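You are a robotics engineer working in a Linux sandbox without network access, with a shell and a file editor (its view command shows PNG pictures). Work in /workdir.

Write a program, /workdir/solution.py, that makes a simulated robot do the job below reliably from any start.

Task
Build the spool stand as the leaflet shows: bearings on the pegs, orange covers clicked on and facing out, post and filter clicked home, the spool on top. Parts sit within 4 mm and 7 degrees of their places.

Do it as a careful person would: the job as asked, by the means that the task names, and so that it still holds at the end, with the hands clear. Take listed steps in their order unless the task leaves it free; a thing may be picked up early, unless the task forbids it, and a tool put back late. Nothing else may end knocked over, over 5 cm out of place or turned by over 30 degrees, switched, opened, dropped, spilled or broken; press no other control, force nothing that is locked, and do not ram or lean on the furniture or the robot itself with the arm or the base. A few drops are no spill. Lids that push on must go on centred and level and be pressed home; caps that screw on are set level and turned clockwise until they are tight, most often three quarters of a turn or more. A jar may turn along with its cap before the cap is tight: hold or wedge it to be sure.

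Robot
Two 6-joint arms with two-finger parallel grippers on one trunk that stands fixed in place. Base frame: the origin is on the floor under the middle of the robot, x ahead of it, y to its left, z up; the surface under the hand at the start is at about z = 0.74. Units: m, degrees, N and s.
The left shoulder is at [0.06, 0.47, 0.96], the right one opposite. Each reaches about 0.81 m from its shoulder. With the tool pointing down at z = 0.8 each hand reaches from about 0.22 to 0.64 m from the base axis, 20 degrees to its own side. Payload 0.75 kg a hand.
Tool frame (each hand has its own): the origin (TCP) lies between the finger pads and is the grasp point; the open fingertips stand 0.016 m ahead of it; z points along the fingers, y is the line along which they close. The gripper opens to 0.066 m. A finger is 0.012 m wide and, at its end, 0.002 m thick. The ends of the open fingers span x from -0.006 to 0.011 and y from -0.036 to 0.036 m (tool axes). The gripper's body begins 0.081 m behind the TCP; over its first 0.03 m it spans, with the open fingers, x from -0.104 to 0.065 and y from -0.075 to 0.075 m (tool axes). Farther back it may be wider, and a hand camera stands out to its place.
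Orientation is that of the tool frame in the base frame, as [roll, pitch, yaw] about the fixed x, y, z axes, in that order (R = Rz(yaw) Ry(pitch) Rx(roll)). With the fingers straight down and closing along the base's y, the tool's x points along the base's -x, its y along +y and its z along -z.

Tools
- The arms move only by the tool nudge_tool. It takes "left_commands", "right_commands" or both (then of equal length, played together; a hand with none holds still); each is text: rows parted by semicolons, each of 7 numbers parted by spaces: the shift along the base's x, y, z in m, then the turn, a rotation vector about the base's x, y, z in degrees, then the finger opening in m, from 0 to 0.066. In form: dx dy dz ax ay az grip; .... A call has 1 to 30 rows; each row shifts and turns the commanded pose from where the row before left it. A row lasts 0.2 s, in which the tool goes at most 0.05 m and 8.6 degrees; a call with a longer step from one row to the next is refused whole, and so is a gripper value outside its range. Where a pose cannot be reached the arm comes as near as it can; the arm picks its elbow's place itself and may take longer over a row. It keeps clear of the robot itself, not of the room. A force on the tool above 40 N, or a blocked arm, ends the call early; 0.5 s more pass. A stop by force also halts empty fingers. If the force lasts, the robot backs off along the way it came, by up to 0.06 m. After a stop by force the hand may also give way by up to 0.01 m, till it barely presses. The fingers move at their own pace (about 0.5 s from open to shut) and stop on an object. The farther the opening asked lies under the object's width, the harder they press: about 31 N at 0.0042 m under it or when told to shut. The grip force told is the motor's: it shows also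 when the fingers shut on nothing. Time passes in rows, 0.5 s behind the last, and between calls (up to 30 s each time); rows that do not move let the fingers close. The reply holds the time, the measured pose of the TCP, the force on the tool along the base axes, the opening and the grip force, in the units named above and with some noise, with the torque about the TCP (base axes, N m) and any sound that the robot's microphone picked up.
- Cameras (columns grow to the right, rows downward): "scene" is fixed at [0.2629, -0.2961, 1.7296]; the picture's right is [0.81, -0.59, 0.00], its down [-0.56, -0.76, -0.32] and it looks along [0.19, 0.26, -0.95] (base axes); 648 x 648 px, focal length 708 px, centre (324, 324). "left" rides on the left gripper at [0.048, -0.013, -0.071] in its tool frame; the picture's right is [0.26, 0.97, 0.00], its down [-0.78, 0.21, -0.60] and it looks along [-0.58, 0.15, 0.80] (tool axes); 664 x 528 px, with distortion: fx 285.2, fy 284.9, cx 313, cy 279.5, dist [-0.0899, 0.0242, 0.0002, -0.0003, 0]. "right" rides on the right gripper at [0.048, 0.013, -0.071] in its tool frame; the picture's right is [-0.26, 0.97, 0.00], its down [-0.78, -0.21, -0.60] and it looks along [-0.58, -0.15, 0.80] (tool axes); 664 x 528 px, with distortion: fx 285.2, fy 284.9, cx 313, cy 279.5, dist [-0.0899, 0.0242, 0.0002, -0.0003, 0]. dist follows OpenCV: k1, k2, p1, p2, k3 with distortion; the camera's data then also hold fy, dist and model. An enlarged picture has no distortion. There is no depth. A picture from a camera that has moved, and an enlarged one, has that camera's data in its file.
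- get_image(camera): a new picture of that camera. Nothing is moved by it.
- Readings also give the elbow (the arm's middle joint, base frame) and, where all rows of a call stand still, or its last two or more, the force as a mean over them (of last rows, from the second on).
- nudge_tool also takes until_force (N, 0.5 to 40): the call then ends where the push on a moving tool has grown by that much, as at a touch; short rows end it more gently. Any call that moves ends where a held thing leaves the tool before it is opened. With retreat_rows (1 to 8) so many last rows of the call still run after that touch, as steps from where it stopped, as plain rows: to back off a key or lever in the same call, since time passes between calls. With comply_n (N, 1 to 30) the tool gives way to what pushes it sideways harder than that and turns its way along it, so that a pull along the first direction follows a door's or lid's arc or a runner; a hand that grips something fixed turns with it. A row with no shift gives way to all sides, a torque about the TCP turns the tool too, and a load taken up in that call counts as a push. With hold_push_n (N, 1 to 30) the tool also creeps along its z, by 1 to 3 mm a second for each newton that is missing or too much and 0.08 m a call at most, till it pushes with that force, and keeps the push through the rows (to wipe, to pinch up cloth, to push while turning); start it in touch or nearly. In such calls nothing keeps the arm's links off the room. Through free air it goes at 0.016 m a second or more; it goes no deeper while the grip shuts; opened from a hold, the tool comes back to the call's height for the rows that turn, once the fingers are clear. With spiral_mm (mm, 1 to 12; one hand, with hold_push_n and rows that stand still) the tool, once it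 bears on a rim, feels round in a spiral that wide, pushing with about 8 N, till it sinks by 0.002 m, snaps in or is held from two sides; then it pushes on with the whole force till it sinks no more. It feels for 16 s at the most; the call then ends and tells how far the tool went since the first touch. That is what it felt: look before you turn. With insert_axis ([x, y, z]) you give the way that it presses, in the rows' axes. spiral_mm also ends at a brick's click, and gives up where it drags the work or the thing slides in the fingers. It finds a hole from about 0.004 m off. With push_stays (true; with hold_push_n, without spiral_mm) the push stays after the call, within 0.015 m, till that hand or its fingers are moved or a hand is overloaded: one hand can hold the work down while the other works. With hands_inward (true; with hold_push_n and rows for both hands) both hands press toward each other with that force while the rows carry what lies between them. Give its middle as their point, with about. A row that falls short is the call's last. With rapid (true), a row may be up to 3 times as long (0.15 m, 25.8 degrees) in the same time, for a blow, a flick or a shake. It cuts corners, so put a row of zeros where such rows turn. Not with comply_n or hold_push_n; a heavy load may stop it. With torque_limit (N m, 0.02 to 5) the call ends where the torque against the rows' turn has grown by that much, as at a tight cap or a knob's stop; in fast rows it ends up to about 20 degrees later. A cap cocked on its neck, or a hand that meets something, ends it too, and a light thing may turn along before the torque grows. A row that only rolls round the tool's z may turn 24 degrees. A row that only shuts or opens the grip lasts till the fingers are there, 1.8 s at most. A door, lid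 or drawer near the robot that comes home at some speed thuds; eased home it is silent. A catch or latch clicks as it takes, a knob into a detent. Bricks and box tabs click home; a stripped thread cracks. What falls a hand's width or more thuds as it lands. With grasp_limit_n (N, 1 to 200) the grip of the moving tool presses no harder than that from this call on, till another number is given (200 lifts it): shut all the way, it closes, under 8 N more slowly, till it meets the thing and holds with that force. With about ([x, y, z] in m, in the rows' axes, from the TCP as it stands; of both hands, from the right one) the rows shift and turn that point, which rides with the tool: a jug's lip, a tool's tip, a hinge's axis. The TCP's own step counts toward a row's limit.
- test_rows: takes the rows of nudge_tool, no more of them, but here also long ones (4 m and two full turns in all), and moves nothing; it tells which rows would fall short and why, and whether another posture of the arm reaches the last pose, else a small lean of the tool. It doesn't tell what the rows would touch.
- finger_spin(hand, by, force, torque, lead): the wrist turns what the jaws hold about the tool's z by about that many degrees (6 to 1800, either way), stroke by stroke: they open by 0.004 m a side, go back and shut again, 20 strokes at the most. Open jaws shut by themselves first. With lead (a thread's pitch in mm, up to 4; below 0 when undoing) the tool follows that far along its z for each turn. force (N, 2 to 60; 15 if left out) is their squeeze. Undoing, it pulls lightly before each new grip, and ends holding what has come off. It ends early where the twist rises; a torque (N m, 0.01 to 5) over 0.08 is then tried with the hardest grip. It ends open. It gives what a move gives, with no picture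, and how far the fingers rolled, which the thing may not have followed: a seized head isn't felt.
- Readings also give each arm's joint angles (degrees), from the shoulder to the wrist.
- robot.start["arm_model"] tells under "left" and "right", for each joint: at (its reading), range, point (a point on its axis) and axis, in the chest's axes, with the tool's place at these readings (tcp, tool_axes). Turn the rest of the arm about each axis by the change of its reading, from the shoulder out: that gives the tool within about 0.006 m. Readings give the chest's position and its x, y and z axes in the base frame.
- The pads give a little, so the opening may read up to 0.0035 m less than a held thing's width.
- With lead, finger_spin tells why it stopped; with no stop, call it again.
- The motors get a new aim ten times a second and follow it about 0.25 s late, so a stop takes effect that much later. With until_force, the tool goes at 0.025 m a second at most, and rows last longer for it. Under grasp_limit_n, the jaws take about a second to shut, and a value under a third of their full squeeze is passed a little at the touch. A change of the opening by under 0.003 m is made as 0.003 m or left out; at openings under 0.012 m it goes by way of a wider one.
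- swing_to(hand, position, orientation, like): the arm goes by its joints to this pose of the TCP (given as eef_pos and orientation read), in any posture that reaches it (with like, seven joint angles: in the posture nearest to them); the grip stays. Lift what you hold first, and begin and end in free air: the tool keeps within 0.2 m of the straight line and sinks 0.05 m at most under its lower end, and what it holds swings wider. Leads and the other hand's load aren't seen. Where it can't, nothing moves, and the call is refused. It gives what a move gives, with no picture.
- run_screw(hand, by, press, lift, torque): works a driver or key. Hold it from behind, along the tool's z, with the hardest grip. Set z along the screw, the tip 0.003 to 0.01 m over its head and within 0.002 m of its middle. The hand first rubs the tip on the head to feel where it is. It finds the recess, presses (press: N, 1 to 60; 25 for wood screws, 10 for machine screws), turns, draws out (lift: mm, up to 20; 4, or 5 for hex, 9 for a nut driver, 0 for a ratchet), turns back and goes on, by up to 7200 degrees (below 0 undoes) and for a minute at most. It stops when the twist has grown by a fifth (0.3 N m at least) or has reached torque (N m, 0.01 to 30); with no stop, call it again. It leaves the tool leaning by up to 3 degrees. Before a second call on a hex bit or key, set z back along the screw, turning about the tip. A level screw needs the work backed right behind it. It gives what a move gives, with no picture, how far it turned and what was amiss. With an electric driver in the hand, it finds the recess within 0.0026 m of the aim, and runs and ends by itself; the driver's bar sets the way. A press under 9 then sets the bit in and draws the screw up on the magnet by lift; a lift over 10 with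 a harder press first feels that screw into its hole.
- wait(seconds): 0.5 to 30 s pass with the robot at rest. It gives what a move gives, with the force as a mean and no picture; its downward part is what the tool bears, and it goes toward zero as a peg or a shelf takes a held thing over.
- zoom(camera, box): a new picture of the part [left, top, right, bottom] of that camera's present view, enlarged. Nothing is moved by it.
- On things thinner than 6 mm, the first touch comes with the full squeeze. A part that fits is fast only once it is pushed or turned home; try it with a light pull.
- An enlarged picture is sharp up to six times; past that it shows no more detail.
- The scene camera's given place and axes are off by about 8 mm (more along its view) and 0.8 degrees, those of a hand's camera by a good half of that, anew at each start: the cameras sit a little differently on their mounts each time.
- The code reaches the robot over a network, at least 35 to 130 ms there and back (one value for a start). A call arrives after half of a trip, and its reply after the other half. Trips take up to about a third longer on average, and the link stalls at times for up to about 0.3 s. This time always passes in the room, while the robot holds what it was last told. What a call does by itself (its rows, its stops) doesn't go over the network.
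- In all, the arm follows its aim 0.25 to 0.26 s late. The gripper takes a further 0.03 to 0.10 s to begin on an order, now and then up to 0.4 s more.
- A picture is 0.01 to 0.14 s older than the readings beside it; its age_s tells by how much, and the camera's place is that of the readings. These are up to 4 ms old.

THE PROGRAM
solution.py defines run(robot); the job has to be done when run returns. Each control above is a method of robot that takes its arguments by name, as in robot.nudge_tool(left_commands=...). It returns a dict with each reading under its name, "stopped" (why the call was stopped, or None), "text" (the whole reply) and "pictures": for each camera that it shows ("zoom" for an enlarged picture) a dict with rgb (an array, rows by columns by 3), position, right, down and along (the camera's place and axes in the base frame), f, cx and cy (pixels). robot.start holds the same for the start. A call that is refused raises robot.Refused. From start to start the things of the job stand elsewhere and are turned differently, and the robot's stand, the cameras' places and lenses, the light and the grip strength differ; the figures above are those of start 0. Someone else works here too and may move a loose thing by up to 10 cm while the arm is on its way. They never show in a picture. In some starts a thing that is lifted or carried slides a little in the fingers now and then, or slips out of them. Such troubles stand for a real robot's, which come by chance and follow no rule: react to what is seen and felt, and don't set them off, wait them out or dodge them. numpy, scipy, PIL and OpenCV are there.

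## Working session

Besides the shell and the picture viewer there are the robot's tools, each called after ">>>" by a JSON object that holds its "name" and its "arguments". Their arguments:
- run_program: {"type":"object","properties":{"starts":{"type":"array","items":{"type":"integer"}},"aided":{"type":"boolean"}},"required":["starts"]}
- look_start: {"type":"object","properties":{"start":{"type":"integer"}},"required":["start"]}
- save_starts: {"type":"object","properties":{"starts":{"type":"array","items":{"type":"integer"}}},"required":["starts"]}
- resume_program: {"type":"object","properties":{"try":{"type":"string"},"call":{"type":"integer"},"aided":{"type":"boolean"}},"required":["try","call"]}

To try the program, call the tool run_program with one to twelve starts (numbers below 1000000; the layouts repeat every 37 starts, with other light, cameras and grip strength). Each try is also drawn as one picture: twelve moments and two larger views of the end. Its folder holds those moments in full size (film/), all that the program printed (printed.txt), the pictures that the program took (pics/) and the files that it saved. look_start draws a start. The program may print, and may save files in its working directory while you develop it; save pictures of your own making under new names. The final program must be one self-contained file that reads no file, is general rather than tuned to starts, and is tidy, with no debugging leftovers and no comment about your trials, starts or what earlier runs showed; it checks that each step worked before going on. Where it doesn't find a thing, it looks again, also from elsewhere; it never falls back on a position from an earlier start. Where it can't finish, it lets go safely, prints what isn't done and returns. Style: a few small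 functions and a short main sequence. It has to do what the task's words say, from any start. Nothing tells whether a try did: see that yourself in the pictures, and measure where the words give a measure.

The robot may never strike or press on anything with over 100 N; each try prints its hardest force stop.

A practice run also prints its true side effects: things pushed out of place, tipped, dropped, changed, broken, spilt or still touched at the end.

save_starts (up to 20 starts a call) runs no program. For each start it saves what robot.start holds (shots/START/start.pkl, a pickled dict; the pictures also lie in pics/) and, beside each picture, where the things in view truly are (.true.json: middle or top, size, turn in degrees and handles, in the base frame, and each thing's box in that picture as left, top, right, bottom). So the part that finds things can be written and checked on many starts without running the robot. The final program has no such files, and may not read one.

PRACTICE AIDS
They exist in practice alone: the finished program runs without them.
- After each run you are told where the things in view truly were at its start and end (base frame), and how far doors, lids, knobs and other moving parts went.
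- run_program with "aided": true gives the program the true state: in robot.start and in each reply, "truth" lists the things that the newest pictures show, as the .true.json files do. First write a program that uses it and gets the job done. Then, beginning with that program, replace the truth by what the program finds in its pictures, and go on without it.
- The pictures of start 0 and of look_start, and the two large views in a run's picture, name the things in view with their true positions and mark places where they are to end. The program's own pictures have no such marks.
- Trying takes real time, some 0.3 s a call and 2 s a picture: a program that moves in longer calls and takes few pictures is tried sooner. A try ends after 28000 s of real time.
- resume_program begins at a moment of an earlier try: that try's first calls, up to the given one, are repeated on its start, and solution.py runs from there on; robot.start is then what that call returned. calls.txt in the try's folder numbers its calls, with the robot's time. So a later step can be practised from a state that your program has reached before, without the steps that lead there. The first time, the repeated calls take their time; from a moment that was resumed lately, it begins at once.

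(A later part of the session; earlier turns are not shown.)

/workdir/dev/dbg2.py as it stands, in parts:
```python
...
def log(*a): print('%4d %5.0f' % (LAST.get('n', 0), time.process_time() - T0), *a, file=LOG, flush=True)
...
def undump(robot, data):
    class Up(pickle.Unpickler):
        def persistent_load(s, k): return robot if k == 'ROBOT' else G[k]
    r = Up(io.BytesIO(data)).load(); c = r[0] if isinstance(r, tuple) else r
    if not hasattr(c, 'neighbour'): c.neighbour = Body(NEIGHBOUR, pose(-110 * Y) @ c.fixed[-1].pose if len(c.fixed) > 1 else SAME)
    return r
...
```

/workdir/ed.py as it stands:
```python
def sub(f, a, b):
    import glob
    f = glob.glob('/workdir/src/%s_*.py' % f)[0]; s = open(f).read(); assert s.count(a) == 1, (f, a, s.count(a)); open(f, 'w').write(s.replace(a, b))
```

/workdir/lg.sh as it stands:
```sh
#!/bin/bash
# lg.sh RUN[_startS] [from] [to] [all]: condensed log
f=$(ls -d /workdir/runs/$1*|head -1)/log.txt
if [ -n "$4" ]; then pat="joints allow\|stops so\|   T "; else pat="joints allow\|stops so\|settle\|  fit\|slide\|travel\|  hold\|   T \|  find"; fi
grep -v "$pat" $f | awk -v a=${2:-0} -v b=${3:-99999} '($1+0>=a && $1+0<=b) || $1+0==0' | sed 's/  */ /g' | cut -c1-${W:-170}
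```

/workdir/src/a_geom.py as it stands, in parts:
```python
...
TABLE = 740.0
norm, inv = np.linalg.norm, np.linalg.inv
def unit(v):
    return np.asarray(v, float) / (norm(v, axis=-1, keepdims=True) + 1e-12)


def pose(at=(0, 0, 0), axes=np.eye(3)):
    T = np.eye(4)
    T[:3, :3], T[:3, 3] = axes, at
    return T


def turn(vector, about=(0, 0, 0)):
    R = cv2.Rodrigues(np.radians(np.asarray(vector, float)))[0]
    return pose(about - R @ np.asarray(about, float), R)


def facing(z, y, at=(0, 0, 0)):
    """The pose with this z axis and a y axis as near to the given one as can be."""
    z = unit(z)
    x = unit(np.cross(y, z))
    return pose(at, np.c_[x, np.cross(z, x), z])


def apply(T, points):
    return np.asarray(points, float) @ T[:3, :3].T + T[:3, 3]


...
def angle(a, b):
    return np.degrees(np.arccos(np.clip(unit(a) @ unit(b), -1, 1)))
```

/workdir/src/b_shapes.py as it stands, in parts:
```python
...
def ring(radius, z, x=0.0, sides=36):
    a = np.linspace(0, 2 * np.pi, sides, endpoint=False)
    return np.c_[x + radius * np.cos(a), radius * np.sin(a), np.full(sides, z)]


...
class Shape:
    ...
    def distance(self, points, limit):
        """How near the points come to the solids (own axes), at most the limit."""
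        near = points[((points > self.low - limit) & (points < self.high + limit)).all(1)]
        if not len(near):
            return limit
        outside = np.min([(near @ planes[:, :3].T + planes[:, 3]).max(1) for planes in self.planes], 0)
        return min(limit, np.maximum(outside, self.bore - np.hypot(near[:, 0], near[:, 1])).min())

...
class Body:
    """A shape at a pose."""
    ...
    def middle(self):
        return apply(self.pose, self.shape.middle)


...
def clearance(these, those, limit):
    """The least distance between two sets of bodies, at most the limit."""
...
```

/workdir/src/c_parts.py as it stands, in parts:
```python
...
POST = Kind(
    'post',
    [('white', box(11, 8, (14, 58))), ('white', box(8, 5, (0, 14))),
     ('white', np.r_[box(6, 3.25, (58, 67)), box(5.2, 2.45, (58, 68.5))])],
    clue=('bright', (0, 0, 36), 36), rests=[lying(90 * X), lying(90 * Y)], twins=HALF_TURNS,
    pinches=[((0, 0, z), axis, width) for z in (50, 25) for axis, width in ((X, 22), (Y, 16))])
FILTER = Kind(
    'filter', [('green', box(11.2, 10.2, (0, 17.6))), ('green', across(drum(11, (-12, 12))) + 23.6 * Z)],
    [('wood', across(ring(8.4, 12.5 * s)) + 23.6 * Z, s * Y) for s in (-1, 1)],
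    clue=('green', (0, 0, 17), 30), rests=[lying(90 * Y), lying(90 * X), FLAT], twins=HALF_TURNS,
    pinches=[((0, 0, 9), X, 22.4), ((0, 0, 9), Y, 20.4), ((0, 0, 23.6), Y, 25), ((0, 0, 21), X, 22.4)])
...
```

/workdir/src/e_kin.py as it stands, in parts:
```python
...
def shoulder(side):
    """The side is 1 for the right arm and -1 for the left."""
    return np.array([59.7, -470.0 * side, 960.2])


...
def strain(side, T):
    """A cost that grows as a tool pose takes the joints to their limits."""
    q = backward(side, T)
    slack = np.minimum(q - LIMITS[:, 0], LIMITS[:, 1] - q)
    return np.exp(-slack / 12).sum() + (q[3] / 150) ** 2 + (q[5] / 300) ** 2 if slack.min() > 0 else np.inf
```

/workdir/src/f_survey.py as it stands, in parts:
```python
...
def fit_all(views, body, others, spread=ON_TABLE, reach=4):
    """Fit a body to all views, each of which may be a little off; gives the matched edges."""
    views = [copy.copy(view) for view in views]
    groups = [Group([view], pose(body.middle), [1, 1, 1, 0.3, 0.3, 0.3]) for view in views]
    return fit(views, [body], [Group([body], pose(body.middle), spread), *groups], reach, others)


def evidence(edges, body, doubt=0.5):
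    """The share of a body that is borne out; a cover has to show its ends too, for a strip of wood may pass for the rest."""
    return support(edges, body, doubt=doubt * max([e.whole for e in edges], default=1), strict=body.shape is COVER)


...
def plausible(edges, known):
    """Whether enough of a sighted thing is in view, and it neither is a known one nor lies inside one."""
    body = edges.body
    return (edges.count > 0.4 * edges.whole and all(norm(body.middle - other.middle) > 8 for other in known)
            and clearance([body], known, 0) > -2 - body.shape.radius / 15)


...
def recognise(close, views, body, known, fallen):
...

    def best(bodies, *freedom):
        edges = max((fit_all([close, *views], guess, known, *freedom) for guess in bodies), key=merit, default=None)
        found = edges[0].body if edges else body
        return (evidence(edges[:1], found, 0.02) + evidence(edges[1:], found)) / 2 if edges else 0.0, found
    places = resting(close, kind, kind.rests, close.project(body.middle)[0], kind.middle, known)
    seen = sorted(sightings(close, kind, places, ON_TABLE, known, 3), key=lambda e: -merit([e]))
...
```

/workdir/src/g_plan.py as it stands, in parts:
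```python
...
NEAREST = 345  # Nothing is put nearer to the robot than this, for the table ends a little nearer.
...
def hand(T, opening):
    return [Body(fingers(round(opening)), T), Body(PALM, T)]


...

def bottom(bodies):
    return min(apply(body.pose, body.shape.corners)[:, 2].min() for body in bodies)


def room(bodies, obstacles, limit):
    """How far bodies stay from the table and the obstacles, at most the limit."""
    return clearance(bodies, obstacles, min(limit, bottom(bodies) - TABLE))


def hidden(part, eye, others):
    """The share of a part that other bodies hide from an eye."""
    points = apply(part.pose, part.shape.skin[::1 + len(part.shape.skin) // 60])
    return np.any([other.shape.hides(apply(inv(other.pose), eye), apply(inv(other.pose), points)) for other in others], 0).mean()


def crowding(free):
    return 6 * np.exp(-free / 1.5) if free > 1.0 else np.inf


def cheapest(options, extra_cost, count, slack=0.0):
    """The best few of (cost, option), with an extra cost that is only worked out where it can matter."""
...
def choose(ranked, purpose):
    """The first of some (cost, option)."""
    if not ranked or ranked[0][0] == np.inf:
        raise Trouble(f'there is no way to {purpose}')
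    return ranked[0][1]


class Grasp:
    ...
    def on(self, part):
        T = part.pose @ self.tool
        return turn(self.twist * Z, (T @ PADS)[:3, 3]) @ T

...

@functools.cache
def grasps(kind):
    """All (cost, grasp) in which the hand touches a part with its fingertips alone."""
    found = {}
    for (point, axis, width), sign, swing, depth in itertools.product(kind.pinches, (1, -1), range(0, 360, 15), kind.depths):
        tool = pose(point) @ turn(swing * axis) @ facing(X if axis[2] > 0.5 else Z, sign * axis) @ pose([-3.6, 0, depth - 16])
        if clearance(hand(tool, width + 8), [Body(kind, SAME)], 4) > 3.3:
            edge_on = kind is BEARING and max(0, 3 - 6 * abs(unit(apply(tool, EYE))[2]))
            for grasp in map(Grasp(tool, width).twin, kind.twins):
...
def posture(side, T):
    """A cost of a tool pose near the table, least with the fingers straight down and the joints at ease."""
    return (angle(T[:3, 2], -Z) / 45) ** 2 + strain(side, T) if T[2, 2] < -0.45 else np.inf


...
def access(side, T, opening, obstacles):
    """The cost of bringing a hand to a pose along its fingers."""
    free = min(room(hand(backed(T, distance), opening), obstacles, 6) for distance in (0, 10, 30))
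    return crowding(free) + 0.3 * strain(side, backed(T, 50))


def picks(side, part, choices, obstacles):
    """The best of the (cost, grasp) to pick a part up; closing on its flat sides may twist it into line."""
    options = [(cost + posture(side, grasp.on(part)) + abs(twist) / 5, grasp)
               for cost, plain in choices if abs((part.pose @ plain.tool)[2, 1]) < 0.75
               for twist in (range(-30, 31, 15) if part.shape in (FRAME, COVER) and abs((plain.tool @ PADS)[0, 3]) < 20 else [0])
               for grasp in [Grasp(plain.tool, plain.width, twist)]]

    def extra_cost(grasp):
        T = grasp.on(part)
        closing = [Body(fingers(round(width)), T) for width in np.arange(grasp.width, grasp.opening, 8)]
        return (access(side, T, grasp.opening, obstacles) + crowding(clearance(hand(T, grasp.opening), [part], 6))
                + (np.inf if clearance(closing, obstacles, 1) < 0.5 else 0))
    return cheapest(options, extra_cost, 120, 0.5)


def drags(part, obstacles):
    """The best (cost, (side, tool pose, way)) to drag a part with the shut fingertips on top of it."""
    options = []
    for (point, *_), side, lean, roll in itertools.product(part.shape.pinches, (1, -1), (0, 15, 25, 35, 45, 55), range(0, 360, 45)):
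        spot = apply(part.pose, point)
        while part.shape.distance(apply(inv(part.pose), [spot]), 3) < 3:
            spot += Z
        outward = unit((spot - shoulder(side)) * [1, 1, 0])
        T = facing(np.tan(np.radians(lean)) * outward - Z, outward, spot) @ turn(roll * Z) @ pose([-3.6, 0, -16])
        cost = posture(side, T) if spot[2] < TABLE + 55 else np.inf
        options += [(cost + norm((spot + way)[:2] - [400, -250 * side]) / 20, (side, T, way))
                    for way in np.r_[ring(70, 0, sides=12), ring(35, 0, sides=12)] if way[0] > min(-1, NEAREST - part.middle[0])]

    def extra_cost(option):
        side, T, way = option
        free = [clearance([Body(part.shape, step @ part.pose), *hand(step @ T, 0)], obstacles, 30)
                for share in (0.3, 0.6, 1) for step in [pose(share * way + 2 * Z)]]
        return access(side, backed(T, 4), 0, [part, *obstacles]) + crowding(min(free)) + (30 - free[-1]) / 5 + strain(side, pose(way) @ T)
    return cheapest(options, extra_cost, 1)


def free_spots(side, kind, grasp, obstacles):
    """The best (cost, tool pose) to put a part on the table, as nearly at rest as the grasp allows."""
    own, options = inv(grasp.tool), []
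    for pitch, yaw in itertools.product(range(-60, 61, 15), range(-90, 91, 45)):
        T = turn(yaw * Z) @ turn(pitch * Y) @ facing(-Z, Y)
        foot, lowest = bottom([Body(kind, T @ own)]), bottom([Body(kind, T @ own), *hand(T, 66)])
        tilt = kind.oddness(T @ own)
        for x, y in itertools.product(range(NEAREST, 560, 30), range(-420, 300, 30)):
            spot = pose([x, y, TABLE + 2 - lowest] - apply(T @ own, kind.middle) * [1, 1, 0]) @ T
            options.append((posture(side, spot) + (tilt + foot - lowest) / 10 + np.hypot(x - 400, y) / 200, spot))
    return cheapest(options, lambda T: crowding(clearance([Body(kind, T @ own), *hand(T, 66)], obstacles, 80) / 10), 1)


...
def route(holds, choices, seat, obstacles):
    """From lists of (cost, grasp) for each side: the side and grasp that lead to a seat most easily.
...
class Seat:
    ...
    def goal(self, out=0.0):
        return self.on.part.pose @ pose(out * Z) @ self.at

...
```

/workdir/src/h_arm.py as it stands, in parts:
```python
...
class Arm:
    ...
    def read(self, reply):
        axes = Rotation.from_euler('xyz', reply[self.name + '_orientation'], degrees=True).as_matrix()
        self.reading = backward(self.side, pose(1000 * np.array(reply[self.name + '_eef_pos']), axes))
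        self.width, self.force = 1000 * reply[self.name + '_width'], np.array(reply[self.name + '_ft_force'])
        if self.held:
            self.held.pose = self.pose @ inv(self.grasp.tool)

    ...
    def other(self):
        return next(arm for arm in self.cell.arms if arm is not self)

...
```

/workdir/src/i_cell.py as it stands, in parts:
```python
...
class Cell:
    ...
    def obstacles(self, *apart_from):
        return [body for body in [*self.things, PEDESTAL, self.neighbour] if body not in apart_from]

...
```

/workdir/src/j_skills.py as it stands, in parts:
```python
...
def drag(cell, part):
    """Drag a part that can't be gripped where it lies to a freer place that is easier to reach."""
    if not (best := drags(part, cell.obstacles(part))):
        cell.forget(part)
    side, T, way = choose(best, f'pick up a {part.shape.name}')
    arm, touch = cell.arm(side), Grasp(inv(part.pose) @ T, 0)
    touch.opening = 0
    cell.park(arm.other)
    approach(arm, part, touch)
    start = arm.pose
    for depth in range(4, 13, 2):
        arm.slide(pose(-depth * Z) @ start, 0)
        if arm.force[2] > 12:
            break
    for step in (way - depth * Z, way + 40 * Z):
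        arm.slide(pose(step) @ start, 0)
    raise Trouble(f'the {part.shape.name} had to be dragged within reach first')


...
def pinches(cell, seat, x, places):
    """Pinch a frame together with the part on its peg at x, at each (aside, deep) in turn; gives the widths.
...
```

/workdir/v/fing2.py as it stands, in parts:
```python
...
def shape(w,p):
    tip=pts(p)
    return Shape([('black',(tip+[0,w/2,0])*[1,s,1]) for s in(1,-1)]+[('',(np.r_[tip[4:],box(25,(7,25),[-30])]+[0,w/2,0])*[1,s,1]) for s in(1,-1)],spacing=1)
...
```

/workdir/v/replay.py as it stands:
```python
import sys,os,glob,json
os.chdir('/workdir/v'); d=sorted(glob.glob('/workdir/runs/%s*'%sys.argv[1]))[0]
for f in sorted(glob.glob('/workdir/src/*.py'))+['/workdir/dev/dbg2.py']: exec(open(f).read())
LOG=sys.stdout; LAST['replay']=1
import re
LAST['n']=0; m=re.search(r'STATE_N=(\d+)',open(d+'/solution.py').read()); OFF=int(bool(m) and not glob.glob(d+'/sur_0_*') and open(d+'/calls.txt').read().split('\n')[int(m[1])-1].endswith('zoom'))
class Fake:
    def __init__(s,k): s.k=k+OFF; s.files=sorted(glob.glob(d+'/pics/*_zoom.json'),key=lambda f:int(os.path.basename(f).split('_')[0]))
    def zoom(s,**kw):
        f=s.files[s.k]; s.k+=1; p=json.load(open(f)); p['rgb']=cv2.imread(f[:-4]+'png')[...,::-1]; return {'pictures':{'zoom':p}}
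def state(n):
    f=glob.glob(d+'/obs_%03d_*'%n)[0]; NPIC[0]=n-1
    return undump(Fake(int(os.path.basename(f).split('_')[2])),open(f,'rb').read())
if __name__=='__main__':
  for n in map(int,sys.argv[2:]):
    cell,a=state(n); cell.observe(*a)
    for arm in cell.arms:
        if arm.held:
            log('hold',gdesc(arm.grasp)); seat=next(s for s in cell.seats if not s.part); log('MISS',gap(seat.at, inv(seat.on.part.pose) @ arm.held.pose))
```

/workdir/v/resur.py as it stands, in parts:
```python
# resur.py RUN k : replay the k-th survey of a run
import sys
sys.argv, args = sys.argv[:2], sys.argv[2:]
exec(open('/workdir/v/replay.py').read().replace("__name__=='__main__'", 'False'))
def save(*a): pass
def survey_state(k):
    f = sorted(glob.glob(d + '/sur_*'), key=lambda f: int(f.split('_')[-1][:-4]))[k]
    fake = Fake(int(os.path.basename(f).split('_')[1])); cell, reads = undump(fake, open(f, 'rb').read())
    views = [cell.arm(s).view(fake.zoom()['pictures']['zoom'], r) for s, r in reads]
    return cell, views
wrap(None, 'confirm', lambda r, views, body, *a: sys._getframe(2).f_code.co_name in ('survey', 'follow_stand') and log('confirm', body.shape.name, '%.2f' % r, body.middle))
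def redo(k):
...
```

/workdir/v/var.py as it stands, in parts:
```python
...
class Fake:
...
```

```bash
cd /workdir; grep -h RESULT runs/054_*/log.txt | awk '{print $4,$5}' | sort | uniq -c | tr '\n' ';'; echo; f(){ echo "== $1 $2"; grep "DROP\|TRUE\|SEEN\|TROUBLE\|RESULT\|DRAG" runs/054_start$1/log.txt | awk -v k=$2 '$3=="DROP"&&$4==k{p=1} p{print} $3=="RESULT"&&$4==k{p=0}' | grep -v "slipped\|DRAG \[" | sed 's/  */ /g; s/ < .*//; s/had to be dragged.*/dragged/' | cut -c1-90 | cut -d' ' -f1,2,4- | head -${3:-12}; }; f 159 filter 9; f 161 filter 14; f 163 filter 14; f 165 filter 10; f 157 filter 8; f 157 bearing 10; f 163 bearing 9
```

```text
      7 bearing True;      7 cover True;      2 filter False;      5 filter True;      4 frame True;      3 post True;      7 spool True;
== 159 filter
 60 DROP filter [ 402.6 -255.5 776.7]
 112 TRUE dust filter [ 382. -269. 751.] -9.0 90
 112 SEEN filter [ 386.5 -268.8 751.2] [-1.0, 0.0, 0.0]
 122 TROUBLE the right arm fell short: stopped in row 5 (right hand): the force on the 
 152 TRUE dust filter [ 391. -276. 751.] -9.0 90
 152 SEEN filter [ 394.6 -275.1 751.3] [-1.0, -0.0, -0.0]
 162 TROUBLE the filter dragged
 192 TRUE dust filter [ 393. -275. 751.] -9.0 90
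 192 SEEN filter [ 396.3 -274.3 751.2] [-1.0, -0.01, 0.0]
== 161 filter
 680 DROP filter [382.3 0.1 908.3]
 731 TRUE dust filter [366. -1. 751.] 5.0 90
 731 SEEN filter [373.1 -3.4 745.3] [-1.0, -0.03, 0.03]
 751 TROUBLE the right arm fell short: stopped in row 10 (right hand): the force on th
 786 TRUE dust filter [422. 5. 751.] 0.0 90
 786 SEEN filter [427.9 1.9 751.2] [-1.0, 0.0, -0.0]
 803 TROUBLE the filter dragged
 838 TRUE dust filter [450. -2. 751.] 2.0 90
 838 SEEN filter [455.7 -5.2 751.2] [-1.0, -0.0, 0.0]
 856 TROUBLE the filter dragged
 888 TRUE dust filter [460. 7. 751.] 2.0 90
 888 SEEN filter [465.6 3.6 751.2] [-1.0, -0.0, 0.0]
 903 TROUBLE the filter dragged
 935 TRUE dust filter [460. 36. 752.] 103.0 90
== 163 filter
 614 DROP filter [ 358.3 -531.6 807.5]
 665 TRUE dust filter [ 382. -477. 751.] 163.0 90
 665 SEEN filter [ 375.3 -480.1 751.2] [-1.0, -0.0, 0.0]
 675 TROUBLE the filter dragged
 723 TRUE dust filter [ 383. -476. 751.] 163.0 90
 723 SEEN filter [ 376.5 -478.3 751.5] [-1.0, 0.0, 0.0]
 735 TROUBLE the filter dragged
 781 TRUE dust filter [ 385. -476. 751.] 163.0 90
 781 SEEN filter [ 378.5 -478.1 751.7] [-1.0, 0.0, 0.0]
 790 TROUBLE the filter dragged
 836 TRUE dust filter [ 387. -476. 751.] 163.0 90
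 836 SEEN filter [ 380.2 -478.4 752. ] [-1.0, 0.0, 0.0]
 856 TROUBLE the filter dragged
 908 TRUE dust filter [ 397. -489. 751.] -157.0 90
== 165 filter
 63 DROP filter [ 475.8 -107.8 905.6]
 114 TRUE dust filter [502. 45. 755.] 160.0 89
 114 SEEN filter [506.2 50.7 753.6] [-0.88, -0.48, 0.03]
 137 TROUBLE the filter dragged
 169 TRUE dust filter [505. 51. 755.] 151.0 92
 169 SEEN filter [509. 57.2 753.6] [0.35, 0.94, -0.02]
 191 TROUBLE the filter dragged
 221 TRUE dust filter [506. 48. 754.] 148.0 95
 221 SEEN filter [510.3 53.4 753.8] [0.37, 0.93, -0.04]
 244 TROUBLE the filter dragged
== 157 filter
 65 DROP filter [ 413.7 -158.2 964.6]
 116 TRUE dust filter [ 409. -152. 786.] -120.0 0
 116 TROUBLE a filter is not in sight
 170 TRUE dust filter [ 409. -152. 786.] -120.0 0
 170 TROUBLE a filter is not in sight
 226 TRUE dust filter [ 409. -152. 786.] -120.0 0
 226 SEEN filter [ 414.3 -159.8 784.6] [-0.01, 0.0, 1.0]
 240 DROP filter [ 415.6 -160.1 887.1]
== 157 bearing
 361 DROP bearing [484.5 117.3 807.1]
 415 SEEN bearing [505.2 -30.4 757.3] [0.01, -0.03, 1.0]
 415 TROUBLE there is no way to pick up a bearing
 461 TROUBLE a bearing is not in sight
 509 SEEN bearing [504.9 -29.4 758. ] [-0.02, -0.04, 1.0]
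 509 TROUBLE there is no way to pick up a bearing
 559 SEEN bearing [505. -29.2 757.2] [-0.01, -0.03, 1.0]
 559 TROUBLE there is no way to pick up a bearing
 607 SEEN bearing [479.1 115.6 748.9] [-0.4, -0.16, 0.9]
 649 DROP bearing [418.2 -44.6 857.8]
== 163 bearing
 315 DROP bearing [421.4 34.4 869.7]
 368 SEEN bearing [572.7 84.9 758.7] [0.02, 0.03, -1.0]
 368 TROUBLE there is no way to pick up a bearing
 419 SEEN bearing [573. 84.6 758.5] [0.02, -0.0, 1.0]
 438 TROUBLE the bearing dragged
 477 TRUE ball bearing [489. -8. 755.] -105.0 0
 477 TRUE bearing rack [510. 67. 748.] -106.0 0
 477 SEEN bearing [487.1 -9.8 755.5] [0.0, -0.0, 1.0]
 477 SEEN bearing [501.9 41.4 755.5] [-0.0, -0.0, 1.0]
```

```bash
cd /workdir && g(){ echo "== $1"; W=150 ./lg.sh 054_start$1 $2 $3 all | grep "slide\|settle\|fit\|DRAG" | tail -${4:-7}; }; g 159 112 122 8; g 159 152 162 6; g 163 665 675 6; g 163 723 735 6; g 161 786 803 6; g 161 838 856 5;  g 165 114 137 6
```

```text
== 159
 115 94 slide right [ 372.8 -270.5 803.8] miss [ 1.2 -1.6 1.8 -0.3 -0.1 -0.5] F [-5.8 -5.1 4.6]
 116 94 settle right None miss [-0.6 -0.4 0.2 -0. 0.4 0.1] F [-2.2 -1.2 1.9]
 117 94 fit f018 fil 0.86
 118 94 slide right [ 378.1 -267.8 782.6] miss [-0.6 -0.7 0.8 0.2 0. -0. ] F [-4.9 -4.5 4.8]
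 119 94 settle right None miss [ 0.6 0.3 -0.1 0.3 -0.4 -0.3] F [-1.6 -1.8 5.2]
 120 94 fit f019 fil 0.84
 120 94 settle right None miss [ 0.4 0.3 -0.4 0.4 -0.5 -0.2] F [-1.6 -1.8 5.2]
 121 94 slide right [ 378.7 -267.5 778.3] miss [ 1.5 0.9 3.7 0.2 -0.6 -0.2] F [-2.3 -2.8 16.4]
== 159
 158 105 settle right None miss [-0.2 0.4 0.2 0.1 0.2 -0.1] F [-2.9 -1.9 5.2]
 159 105 fit f022 fil 0.64
 159 105 settle right None miss [-0.6 0.8 0.3 0.6 0.1 0.7] F [-2.9 -1.9 5.2]
 160 105 slide right [ 385.2 -279.3 778.1] miss [ 1.4 0.2 3.1 -0. -0.4 -0.2] F [-2.9 -2.7 12.8]
 161 105 slide right [ 354.9 -296.8 778.1] miss [ 1.1 1. 2.8 0. -0.2 0.2] F [ 5.9 3.5 -9.1]
 162 105 slide right [ 354.9 -296.8 822.1] miss [ 0.6 0.2 2.5 0.2 -0.3 0.1] F [-0.4 -0.2 -8. ]
== 163
 671 333 settle right None miss [-0.1 0. 0.7 -0.2 0.4 0.2] F [-7.1 1.4 5.1]
 672 333 fit f077 fil 0.85
 672 333 settle right None miss [-0. 0.2 -0.2 -0.1 0.3 0.1] F [-7.1 1.4 5.1]
 673 333 slide right [ 366.3 -475. 778.4] miss [ 1. -0.6 2.4 -0.3 -0.6 -0.2] F [-0.2 -1.1 14.2]
 674 333 slide right [ 348.8 -444.7 778.4] miss [ 2.9 0.3 1.8 -0.1 -0.9 0.1] F [ 8.7 -1.4 -6.9]
 675 333 slide right [ 348.8 -444.7 822.4] miss [ 1.1 0.3 2.3 0.3 -0.7 0.1] F [-0.8 0.9 -9.9]
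== 163
 731 349 settle right None miss [-0.3 0.6 0.3 0.2 0.1 -0. ] F [-4.2 1.4 4.2]
 732 349 fit f081 fil 0.86
 732 349 settle right None miss [-0.6 0.8 -0.5 0.2 0.1 -0.1] F [-4.2 1.4 4.2]
 733 349 slide right [ 367.2 -473.2 778.4] miss [ 2. -0. 2.6 0.2 -0.8 0.3] F [-4.1 1.6 16.7]
 734 349 slide right [ 349.7 -442.9 778.4] miss [ 2.8 -0.5 2.6 0.4 -0.8 0.3] F [ 9. -0.8 -6.8]
 735 349 slide right [ 349.7 -442.9 822.4] miss [ 2. -0.7 2. 0.2 -0.7 0.3] F [ 0.5 -0.6 -10.1]
== 161
 798 324 settle left None miss [ 0. -0.3 -0.7 0.1 0.1 0.1] F [ 7.5 -10.6 -3.3]
 799 324 slide left [418.9 2.5 778. ] miss [ 0.9 -0.8 3.8 -0.4 -0.2 -0. ] F [ 4.8 -6.7 10.4]
 800 324 slide left [418.9 2.5 776. ] miss [ 0.6 -0.5 5.9 -0.1 -0.2 -0.1] F [-6.8 10.2 7. ]
 801 324 slide left [418.9 2.5 774. ] miss [ 1.4 -1.6 7.6 -0.8 -0.6 0.1] F [ 1.8 -1. 12.2]
 802 324 slide left [453.9 2.5 774. ] miss [-5. -7.1 7.8 -0.5 -0.2 -0.3] F [-12.9 13. 8.8]
 803 324 slide left [453.9 2.5 822. ] miss [-0.9 2.3 -3.7 0.5 -0. 0.1] F [ 2. -2.3 -7.7]
== 161
 852 342 slide left [447. -3.4 774.4] miss [ 2. -2.3 7.5 -0.5 -0.6 -0.1] F [-10.8 13. 8. ]
 853 342 slide left [447. -3.4 772.4] miss [ 2.4 -2.7 9.3 -1. -0.4 -0.1] F [-1.4 2.4 11.8]
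 854 342 slide left [447. -3.4 770.4] miss [ 2.5 -3. 11.2 -0.6 -0.8 -0. ] F [-13. 16.5 15.4]
 855 342 slide left [482. 57.2 770.4] miss [ 1.9 2.1 -3.3 -0.2 -0.1 -0. ] F [ 14.8 -13.5 -6.9]
 856 342 slide left [482. 57.2 822.4] miss [ 0.6 1. -3.5 0.2 0. -0.2] F [ 1. -0.6 -7.2]
== 165
 132 94 settle left None miss [ 0.3 -0.8 0.6 1. 1.3 -0.1] F [ 11.3 -11.2 2.2]
 133 94 slide left [507.5 61.4 783.3] miss [ 0.5 -0.1 4.1 -0.2 -0.2 0.1] F [-1.9 0.8 10.4]
 134 94 slide left [507.5 61.4 781.3] miss [ 5. -1.6 7. -0.8 -0.9 0. ] F [-10.7 10.1 8. ]
 135 94 slide left [507.5 61.4 779.3] miss [ 5.3 -1.8 8.7 -0.8 -0.9 0.2] F [ 8.9 -8.3 12.1]
 136 94 slide left [507.5 131.4 779.3] miss [ 0.6 2. -5.8 0.3 0.1 0.2] F [ 13.5 -10.9 -5.8]
 137 94 slide left [507.5 131.4 827.3] miss [ 0.1 1. -1.3 0.4 0.3 0.1] F [ 3.2 -0.2 -8. ]
```

```bash
cd /workdir && grep -c DRAG runs/04[789]_*/log.txt runs/051_*/log.txt | grep -v ":0"; for s in 153 157 161 165; do grep -B7 -A45 "TROUBLE the \(frame\|spool\|bearing\) had to be dragged" runs/054_start$s/log.txt | awk '/TROUBLE/{t=1} !t&&/slide/{a=b;b=c;c=$0} t&&!p{print a; print b; p=1} /^--/{t=0;p=0}' | sed 's/  */ /g' | cut -c1-110; grep "DRAG\|SEEN" runs/054_start$s/log.txt | grep -A1 DRAG | grep -B1 "SEEN \(fra\|spo\|bea\)" | grep -v "^--" | sed 's/  */ /g'; done
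```

```text
runs/047_start60/log.txt:1
runs/048_start114/log.txt:1
runs/049_start126/log.txt:9
runs/049_start129/log.txt:9
runs/051_start129/log.txt:7
runs/051_start133/log.txt:9
runs/051_start135/log.txt:9
 209 129 slide right [559.2 -74.2 769.3] miss [ 2.4 2.6 6.9 0.8 -0.4 -0.1] F [2. 0.9 8.9]
 210 129 slide right [ 594.2 -134.8 769.3] miss [ 0.9 5.9 7.3 0.7 -0.5 0.2] F [12. 8.8 -0.2]
 194 125 DRAG [580. -30.4 746.4]
 243 142 SEEN frame [614.6 -90.6 746.4] [0.0, 0.42, -0.91]
1422 945 slide right [ 621. -158.3 797.3] miss [ 4.4 1.3 8.3 0.5 -1.1 0.1] F [-0.2 -0.2 8.6]
1423 945 slide right [586. -97.6 797.3] miss [ 5.4 0.8 6.3 0.5 -1.1 -0. ] F [-12.1 -11.5 6.7]
 415 232 DRAG [505.2 -30.4 757.3]
 509 263 SEEN bearing [504.9 -29.4 758. ] [-0.02, -0.04, 1.0]
 509 265 DRAG [504.9 -29.4 758. ]
 559 293 SEEN bearing [505. -29.2 757.2] [-0.01, -0.03, 1.0]
 559 294 DRAG [505. -29.2 757.2]
 607 316 SEEN bearing [479.1 115.6 748.9] [-0.4, -0.16, 0.9]
1405 940 DRAG [ 583. -175.9 781.1]
1460 980 SEEN spool [ 574.7 -152.7 779.3] [-0.19, -0.15, 0.97]
 479 211 slide right [390.4 -88. 793.1] miss [ 0.5 0.4 4.3 0.2 -0.1 -0.1] F [ 0.5 -0.3 18.1]
 480 211 slide right [ 355.4 -148.6 793.1] miss [-0.3 -0.9 -3.8 0.1 0.3 -0.3] F [ 8.7 9.9 -5.9]
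 462 207 DRAG [384.6 -89.9 766. ]
 511 215 SEEN bearing [386.6 -87.3 765.9] [-0.01, 1.0, -0.03]
 511 216 DRAG [386.6 -87.3 765.9]
 564 234 SEEN bearing [ 378.7 -101. 758.5] [-0.0, -0.0, 1.0]
 964 361 slide right [547.4 -52. 777.3] miss [ 1. 0.6 3.8 0.1 -0.2 0. ] F [ 5.5 3.1 19.9]
 965 361 slide right [ 512.4 -112.7 777.3] miss [ -3.5 -1.2 -14.7 -0.9 0.3 -0.2] F [16.4 10.7 -3.5]
1138 409 slide right [548.3 -60.9 786.6] miss [ 2.2 1.4 4.4 0.2 -0.3 0.1] F [-13.9 -11.6 12.7]
1139 409 slide right [ 513.3 -121.5 786.6] miss [ -1.2 -4.9 -12.1 -1. 1. -0.4] F [13.9 11.8 -6.3]
 944 357 DRAG [536. -55.1 752.1]
 996 365 SEEN bearing [541.8 -50.8 752.2] [-0.23, -0.07, 0.97]
 996 366 DRAG [541.8 -50.8 752.2]
1046 390 SEEN bearing [539.3 -59.3 758.3] [0.24, 0.97, -0.08]
1120 408 DRAG [540.9 -59.2 757.7]
1174 421 SEEN bearing [546.9 -75.7 747.8] [0.29, -0.1, 0.95]
```

```bash
cd /workdir && grep -h -B3 DRAG runs/047_start60/log.txt runs/048_start114/log.txt | cut -c1-150 | grep -v travel; cat > _e.py <<'EOF'
from ed import sub
s=open('src/g_plan.py').read()
a,b=s.index('def drags('),s.index('def free_spots(')
sub('g', s[a:b], '''def beside(part, spot, direction, margin):
    """The first place from a spot on that is clear of a part by a margin."""
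    while part.shape.distance(apply(inv(part.pose), [spot]), margin) < margin:
        spot = spot + direction
    return spot


def drags(part, obstacles):
    """The best (cost, (side, tool pose, way, on top)) to shift a part with the shut fingertips behind it, or else on top of it."""
    headings, low = ring(1, 0, sides=12), np.r_[part.middle[:2], bottom([part]) + 5]
    touches = [(beside(part, apply(part.pose, point), Z, 3), headings, True) for point, *_ in part.shape.pinches]
    touches += [(beside(part, low, -heading, margin), [heading], False) for heading in headings for margin in (8, 16)]
    options = []
    for (spot, ways, on_top), side, lean, roll in itertools.product(touches, (1, -1), (0, 15, 25, 35, 45, 55), range(0, 360, 45)):
        outward = unit((spot - shoulder(side)) * [1, 1, 0])
        T = facing(np.tan(np.radians(lean)) * outward - Z, outward, spot) @ turn(roll * Z) @ pose([-3.6, 0, -16])
        cost = posture(side, T) + (6 if on_top else 1 - abs(T[:3, 1] @ ways[0])) if spot[2] < TABLE + 55 else np.inf
        options += [(cost + norm((part.middle + way)[:2] - [400, -250 * side]) / 20, (side, T, way, on_top))
                    for length in (35, 70) for way in np.multiply(ways, length) if way[0] > min(-1, NEAREST - part.middle[0])]

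    def extra_cost(option):
        side, T, way, _ = option
        free = [clearance([Body(part.shape, pose(share * way + 2 * Z) @ part.pose), *hand(pose(share * way) @ T, 0)], obstacles, 30)
                for share in (0.3, 0.6, 1)]
        return access(side, T, 0, [part, *obstacles]) + crowding(min(free)) + (30 - free[-1]) / 5 + strain(side, pose(way) @ T)
    return cheapest(options, extra_cost, 1)


''')
sub('j', "side, T, way = choose(best", "side, T, way, on_top = choose(best")
sub('j', "for depth in range(4, 13, 2):", "for depth in range(4, 13, 2) if on_top else [0]:")
EOF
python3 _e.py; cat > v/t61.py <<'EOF'
import sys
A=sys.argv[1:]; sys.argv=['x','054']
exec(open('/workdir/v/resur.py').read())
for pat in A:
  for d in sorted(glob.glob('/workdir/runs/'+pat+'*')):
    last=None
    for l in open(d+'/log.txt'):
        if 'DRAG' not in l: continue
        n=int(l.split()[0]); at=np.array(l.split('[')[1].split(']')[0].split(),float)
        if last is not None and norm(at-last)<12: continue
        last=at
        f=max((f for f in glob.glob(d+'/state_*') if int(f.split('_')[-1][:-4])<=n),key=lambda f:int(f.split('_')[-1][:-4]))
        cell=undump(Fake(0),open(f,'rb').read()); part=min(cell.things,key=lambda b:norm(b.middle-at)); t=time.time()
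        print(d[-3:],n,part.shape.name,part.middle.round(), [(lambda p: p and float(round(p[0][0],1)))(picks(s,part,grasps(part.shape),cell.obstacles(part))) for s in (1,-1)], *['%.1f %d lean %.0f %s top=%s'%(c,s,angle(T[:3,2],-Z),w[:2].round(),top) for c,(s,T,w,top) in drags(part,cell.obstacles(part))],
          *['%s:%d'%(b.shape.name[:4], round(clearance([part],[b],60))) for b in cell.things if b is not part and clearance([part],[b],60)<30],'%.0fs'%(time.time()-t))
EOF
export OMP_NUM_THREADS=1 OPENBLAS_NUM_THREADS=1; (python3 v/t61.py 047_start60 048_start114 051_start133 053 054_start15 > /tmp/1.txt 2>&1 & python3 v/t61.py 054_start16 > /tmp/2.txt 2>&1; wait); cat /tmp/1.txt /tmp/2.txt | sed 's/  */ /g' | cut -c1-190
```

```text
 197   164   fit f039  bas 0.91 fra 0.83 fin 0.81
 197   164 MISS [ 0.3  0.3  0.1  0.1 -0.4 -0.1] tilt 90 0
 197   164 DONE 0 frame
 197   164 DRAG [708.7 161.8 750.3]
--
 739   207  slide right [ 410.1 -281.7  811.2] miss [ 2.   0.5 -0.3 -0.1  0.1 -0. ] F [-0.6  0.2 -7.2]
 740   207  slide right [ 411.4 -278.1  850.7] miss [-0.  -0.7  0.2 -0.1 -0.2 -0.2] F [ 0.3 -0.7 -6.6]
 740   207 DONE 6 bearing
 740   207 DRAG [642.5 -60.  744.5]
t60 197 frame [709. 162. 750.] [[], []] 24.3 -1 lean 35 [ -0. -35.] top=False 9s
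114 740 cover [643. -60. 745.] [[], []] 20.9 1 lean 35 [ 0. 35.] top=False 3s
133 730 bearing [646. -35. 744.] [[], []] 29.3 1 lean 45 [-30. 18.] top=True leaf:15 3s
149 934 filter [ 311. -357. 751.] [[], []] 12.2 1 lean 0 [ 30. -18.] top=False 3s
153 194 frame [580. -30. 746.] [[], []] 21.0 1 lean 25 [ 30. -18.] top=False base:11 9s
157 415 bearing [505. -30. 757.] [[], []] rack:2 bear:-2 15s
157 1405 spool [ 583. -176. 781.] [[], []] 25.5 1 lean 25 [-35. 61.] top=True base:0 leaf:1 7s
159 112 filter [ 387. -269. 751.] [[], []] 14.8 1 lean 15 [-17. 30.] top=True choc:16 spoo:25 10s
159 240 filter [ 397. -275. 751.] [[], []] choc:6 spoo:17 9s
161 462 bearing [385. -90. 766.] [[], []] 19.8 1 lean 0 [-35. -61.] top=True base:0 8s
161 731 filter [373. -3. 745.] [[], []] 26.8 1 lean 15 [70. 0.] top=True base:5 cove:1 9s
161 786 filter [428. 2. 751.] [[], []] 19.3 -1 lean 15 [35. 0.] top=False base:8 cove:4 9s
161 838 filter [456. -5. 751.] [[], []] 18.5 -1 lean 15 [35. 61.] top=True base:0 cove:16 10s
161 888 filter [466. 4. 751.] [[], []] 15.8 -1 lean 25 [61. 35.] top=False base:9 cove:13 5s
163 368 bearing [573. 85. 759.] [[], []] rack:3 bear:29 bear:-2 9s
163 665 filter [ 375. -480. 751.] [[], []] 25.5 1 lean 15 [-17. 30.] top=True choc:9 spoo:18 4s
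165 114 filter [506. 51. 754.] [[], []] 17.9 -1 lean 15 [ 0. 70.] top=False rack:0 cove:0 bear:16 bear:1 7s
165 944 bearing [536. -55. 752.] [[], []] rack:-3 bear:-3 16s
```

```bash
cd /workdir && cat > _e.py <<'EOF'
from ed import sub
sub('g', 'def picks(side, part, choices, obstacles):', 'def picks(side, part, choices, obstacles, count=120):')
sub('g', 'return cheapest(options, extra_cost, 120, 0.5)', 'return cheapest(options, extra_cost, count, 0.5)')
sub('g', '''    def extra_cost(option):
        side, T, way, _ = option
''', '''    @functools.cache
    def afterwards(*way):
        there = Body(part.shape, pose(way) @ part.pose)
        return min([15, *(cost for side in (1, -1) for cost, _ in picks(side, there, grasps(part.shape), obstacles, 1))])

    def extra_cost(option):
        side, T, way, _ = option
''')
sub('g', '''        return access(side, T, 0, [part, *obstacles]) + crowding(min(free)) + (30 - free[-1]) / 5 + strain(side, pose(way) @ T)
''', '''        cost = access(side, T, 0, [part, *obstacles]) + crowding(min(free)) + (30 - free[-1]) / 5 + strain(side, pose(way) @ T)
        return cost + afterwards(*way) if cost < np.inf else cost
''')
sub('j', '''    for step in (way - depth * Z, way + 40 * Z):''', '''    depth += 4 * (on_top and way @ T[:3, 2] < 1)  # Fingers that trail ride up.
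    for step in (way / 5 - depth * Z, way - depth * Z, way + 40 * Z):''')
sub('f', '''    def best(bodies, *freedom):
        edges = max((fit_all([close, *views], guess, known, *freedom) for guess in bodies), key=merit, default=None)
        found = edges[0].body if edges else body
        return (evidence(edges[:1], found, 0.02) + evidence(edges[1:], found)) / 2 if edges else 0.0, found
''', '''    def best(guesses, *freedom):
        fits = [fit_all([close, *views], guess, known, *freedom) for guess in guesses]
        if edges := max((edges for edges in fits if edges and plausible(edges[0], known)), key=merit, default=None):
            return (evidence(edges[:1], edges[0].body, 0.02) + evidence(edges[1:], edges[0].body)) / 2, edges[0].body
        return 0.0, body
''')
sub('f', '''    """Whether enough of a sighted thing is in view, and it neither is a known one nor lies inside one."""
    body = edges.body
    return (edges.count > 0.4 * edges.whole and all(norm(body.middle - other.middle) > 8 for other in known)
            and clearance([body], known, 0) > -2 - body.shape.radius / 15)''',
'''    """Whether enough of a sighted thing is in view, and it neither is a known one nor lies inside one or the table."""
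    body = edges.body
    return (edges.count > 0.4 * edges.whole and all(norm(body.middle - other.middle) > 8 for other in known)
            and room([body], known, 0) > -2 - body.shape.radius / 15)''')
s=open('src/g_plan.py').read()
a,b=s.index('def bottom('),s.index('def hidden(')
t=s[a:b]; sub('g', t, ''); open('src/b_shapes.py','w').write(open('old/src_i4/b_shapes.py').read().rstrip('\n')+'\n\n\n'+t.rstrip('\n')+'\n\n\n')
EOF
tail -c 60 src/b_shapes.py | od -c | tail -3; python3 _e.py; export OMP_NUM_THREADS=1 OPENBLAS_NUM_THREADS=1; (python3 v/t61.py 047_start60 048_start114 051_start133 053 054_start15 > /tmp/1.txt 2>&1 & python3 v/t61.py 054_start16 > /tmp/2.txt 2>&1; wait); cat /tmp/1.txt /tmp/2.txt | sed 's/  */ /g' | cut -c1-190
```

```text
0000040               b   r   e   a   k  \n                   r   e   t
0000060   u   r   n       l   i   m   i   t  \n  \n  \n
0000074
t60 197 frame [709. 162. 750.] [[], []] 29.8 -1 lean 35 [-30. 18.] top=True 15s
114 740 cover [643. -60. 745.] [[], []] 26.2 1 lean 35 [-61. -35.] top=True 9s
133 730 bearing [646. -35. 744.] [[], []] 44.3 1 lean 45 [-30. 18.] top=True leaf:15 6s
149 934 filter [ 311. -357. 751.] [[], []] 18.1 1 lean 0 [ 0. 35.] top=True 4s
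153 194 frame [580. -30. 746.] [[], []] 23.4 1 lean 25 [ 30. -18.] top=False base:11 17s
157 415 bearing [505. -30. 757.] [[], []] rack:2 bear:-2 15s
157 1405 spool [ 583. -176. 781.] [[], []] 40.5 1 lean 25 [-35. 61.] top=True base:0 leaf:1 7s
159 112 filter [ 387. -269. 751.] [[], []] 15.5 1 lean 15 [-17. 30.] top=True choc:16 spoo:25 10s
159 240 filter [ 397. -275. 751.] [[], []] choc:6 spoo:17 8s
161 462 bearing [385. -90. 766.] [[], []] 20.5 1 lean 0 [-35. -61.] top=True base:0 9s
161 731 filter [373. -3. 745.] [[], []] 41.8 1 lean 15 [70. 0.] top=True base:5 cove:1 9s
161 786 filter [428. 2. 751.] [[], []] 23.1 -1 lean 15 [70. 0.] top=False base:8 cove:4 10s
161 838 filter [456. -5. 751.] [[], []] 20.1 -1 lean 15 [35. 61.] top=True base:0 cove:16 10s
161 888 filter [466. 4. 751.] [[], []] 17.8 -1 lean 25 [61. 35.] top=False base:9 cove:13 10s
163 368 bearing [573. 85. 759.] [[], []] rack:3 bear:29 bear:-2 9s
163 665 filter [ 375. -480. 751.] [[], []] 27.2 1 lean 15 [ -0. -70.] top=True choc:9 spoo:18 4s
165 114 filter [506. 51. 754.] [[], []] 32.9 -1 lean 15 [ 0. 70.] top=False rack:0 cove:0 bear:16 bear:1 10s
165 944 bearing [536. -55. 752.] [[], []] rack:-3 bear:-3 15s
```

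```bash
cd /workdir && cat > v/t62.py <<'EOF'
import sys
A=sys.argv[1:]; sys.argv=['x','054']
exec(open('/workdir/v/resur.py').read())
FILTER.pinches.append(((0,0,17.3),Z,34.6))
for pat in A:
  for d in sorted(glob.glob('/workdir/runs/'+pat+'*')):
    last=None
    for l in open(d+'/log.txt'):
        if 'DRAG' not in l: continue
        n=int(l.split()[0]); at=np.array(l.split('[')[1].split(']')[0].split(),float)
        if last is not None and norm(at-last)<12: continue
        last=at
        f=max((f for f in glob.glob(d+'/state_*') if int(f.split('_')[-1][:-4])<=n),key=lambda f:int(f.split('_')[-1][:-4]))
        cell=undump(Fake(0),open(f,'rb').read()); part=min(cell.things,key=lambda b:norm(b.middle-at)); t=time.time()
        if part.shape is not FILTER: continue
        holds={s:picks(s,part,grasps(part.shape),cell.obstacles(part)) for s in (1,-1)}
        print(d[-3:],n,part.shape.name,part.middle.round(), [p and float(round(p[0][0],1)) for p in holds.values()])
        seat=cell.seats[9]; seat.on.part=Body(POST,seat.on.goal()); route(holds,grasps(FILTER),seat,cell.obstacles(part))
EOF
export OMP_NUM_THREADS=1 OPENBLAS_NUM_THREADS=1; (python3 v/t62.py 053 054_start15 > /tmp/1.txt 2>&1 & python3 v/t62.py 054_start16 > /tmp/2.txt 2>&1; wait); cat /tmp/1.txt /tmp/2.txt | sed 's/  */ /g' | cut -c1-150
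```

```text
149 934 filter [ 311. -357. 751.] [2.3, []]
 0 2 route filter 9.6 1 at [-13.6 -7.4 17.3] z [1. 0.3 0. ] y [0. 0. 1.] w 35 tw 0 => at [ 1.9 -0. 13.1] z [-0.5 0. 0.9] y [0. 1. 0.] w 25 tw 0
159 112 filter [ 387. -269. 751.] [1.5, []]
 0 5 route filter 7.9 1 at [-9.5 9.6 17.3] z [ 0.9 -0.5 0. ] y [ 0. 0. -1.] w 35 tw 0 => at [-0. -6.9 12.9] z [0. 0.9 0.5] y [ 1. -0. 0.] w 22 tw 0
159 240 filter [ 397. -275. 751.] [1.7, []]
 0 7 route filter 7.9 1 at [-9.5 9.6 17.3] z [ 0.9 -0.5 0. ] y [ 0. 0. -1.] w 35 tw 0 => at [-0. -6.9 12.9] z [0. 0.9 0.5] y [ 1. -0. 0.] w 22 tw 0
161 731 filter [373. -3. 745.] [2.2, 2.1]
 0 1 route filter 6.2 -1 at [-15. -3.6 17.3] z [ 1. -0. 0.] y [0. 0. 1.] w 35 tw 0 => at [-0.9 0. 34.2] z [-0.3 0. -1. ] y [-0. -1. 0.] w 25 tw 0
161 786 filter [428. 2. 751.] [1.3, 1.3]
 0 1 route filter 5.6 -1 at [-13.5 -0.1 17.3] z [ 1. -0.3 0. ] y [0. 0. 1.] w 35 tw 0 => at [-0.9 0. 34.2] z [-0.3 0. -1. ] y [-0. -1. 0.] w 25 tw 0
161 838 filter [456. -5. 751.] [2.1, 1.7]
 0 2 route filter 6.0 -1 at [-13.5 -0.1 17.3] z [ 1. -0.3 0. ] y [0. 0. 1.] w 35 tw 0 => at [-0.9 0. 34.2] z [-0.3 0. -1. ] y [-0. -1. 0.] w 25 tw 0
161 888 filter [466. 4. 751.] [1.8, 1.7]
 0 2 route filter 6.0 -1 at [-13.5 -0.1 17.3] z [ 1. -0.3 0. ] y [0. 0. 1.] w 35 tw 0 => at [-0.9 0. 34.2] z [-0.3 0. -1. ] y [-0. -1. 0.] w 25 tw 0
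163 665 filter [ 375. -480. 751.] [2.0, []]
 0 7 route filter 8.8 1 at [-13.1 -3.4 17.3] z [0.9 0.5 0. ] y [ 0. 0. -1.] w 35 tw 0 => at [13.1 0. 20.2] z [-0.9 0. 0.5] y [ 0. -1. 0.] w 25 tw 0
165 114 filter [506. 51. 754.] [[], 1.4]
 0 7 route filter 8.0 -1 at [ -7.4 -13.6 17.3] z [0.3 1. 0. ] y [ 0. 0. -1.] w 35 tw 0 => at [-0. -0.9 31.6] z [-0. -0.3 -1. ] y [ 1. -0. 0.] w 22 tw 
```

```bash
cd /workdir && cat > _e.py <<'EOF'
from ed import sub
sub('c', "((0, 0, 21), X, 22.4)])", "((0, 0, 21), X, 22.4), ((0, 0, 17.3), Z, 34.6, 2.5)])")
sub('c', "    pinches: a point, an axis and a width at which fingers can hold it. depths: how far their tips go past that point.\n",
         "    pinches: a point, an axis and a width at which fingers can hold it, and a cost if that is a makeshift.\n    depths: how far their tips go past that point.\n")
sub('g', "for (point, axis, width), sign,", "for (point, axis, width, *makeshift), sign,")
sub('g', "1.5 / (depth + 1) + edge_on, grasp", "1.5 / (depth + 1) + edge_on + sum(makeshift), grasp")
EOF
python3 _e.py; f(){ echo "== $1 $2"; W=140 ./lg.sh 054_start$1 0 99999 all | grep -B${3:-6} "TROUBLE $2" | grep -v "travel\|SURVEY\|TRUE" | tail -${4:-6}; }; f 155 "the filter has to be taken" 12 12| grep "route\|hold\|SEEN"; f 155 "the filter is not where" 8; f 161 "the bearing is not where" 8;  f 163 "the cover is not where" 8; f 165 "the bearing is not where" 8
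```

```text
 374 156 hold right at [-9.1 0. 14.9] z [ 0.9 -0. 0.5] y [ 0. -1. -0.] w 25 tw 0
 374 157 route filter inf
== 155 the filter is not where
 427 179 recognise filter [ 558. -179. 751.] -> 0.77 [ 558. -179. 751.] up [-1. 0. 0.] x [-0. 0.]
 427 179 fit f049 close fil 0.28
 427 179 SEEN filter [ 557.9 -178.8 751.2] [-1.0, 0.0, 0.0]
 427 181 route filter inf
 429 181 fit f050 fil 0.00
 429 181 TROUBLE the filter is not where it was < approach < take
== 161 the bearing is not where
 511 216 DRAG [386.6 -87.3 765.9]
 513 219 fit f056 bea 0.49 bea[-1.6 -6.5 -0.1 3.6 -0.1 3.2] R[-4.2 2.1 -5.9 -0.2 -0.6 0.4]
 514 219 slide right [388.3 -96.7 818.6] miss [ 2.5 -1. 0.1 -0.2 -0. -0.1] F [2.2 3. 4.1]
 515 219 settle right None miss [ 1. 0.5 0.2 0.2 0.4 -0.2] F [ 2.6 3.1 -2.8]
 516 219 fit f057 bea 0.31 bea[ 1. 0.3 0. -4.1 -2.1 2.9]
 516 219 TROUBLE the bearing is not where it was < approach < drag
== 163 the cover is not where
1105 503 recognise bearing [ 511. -131. 751.] -> 0.75 [ 523. -123. 745.] up [0. 0. 1.] x [0.9 0.3]
1105 503 fit f107 close bea 0.67
1105 503 SEEN cover [ 330.1 -157.7 744.5] [-0.0, -0.0, 1.0]
1105 508 route cover 8.2 1 at [-31.4 0. 21. ] z [-0. 0. -1.] y [0. 1. 0.] w 28 tw 0 => at [ 6.9 -17.1 4.5] z [-0.9 0.5 0. ] y [ 0. 0. -1.] w
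1107 508 fit f108 cov 0.00 cov[ 0.3 -0.1 0. 0. -0. -0.9]
1107 508 TROUBLE the cover is not where it was < approach < take
== 165 the bearing is not where
 996 365 SEEN bearing [541.8 -50.8 752.2] [-0.23, -0.07, 0.97]
 996 366 DRAG [541.8 -50.8 752.2]
 998 373 fit f099 bea 0.02 bea[-2.9 -9.8 0. -0.2 0.5 -0. ] R[ 3.8 5. 3.4 -1.2 0.8 0.1]
 998 373 TROUBLE the bearing is not where it was < approach < drag
```

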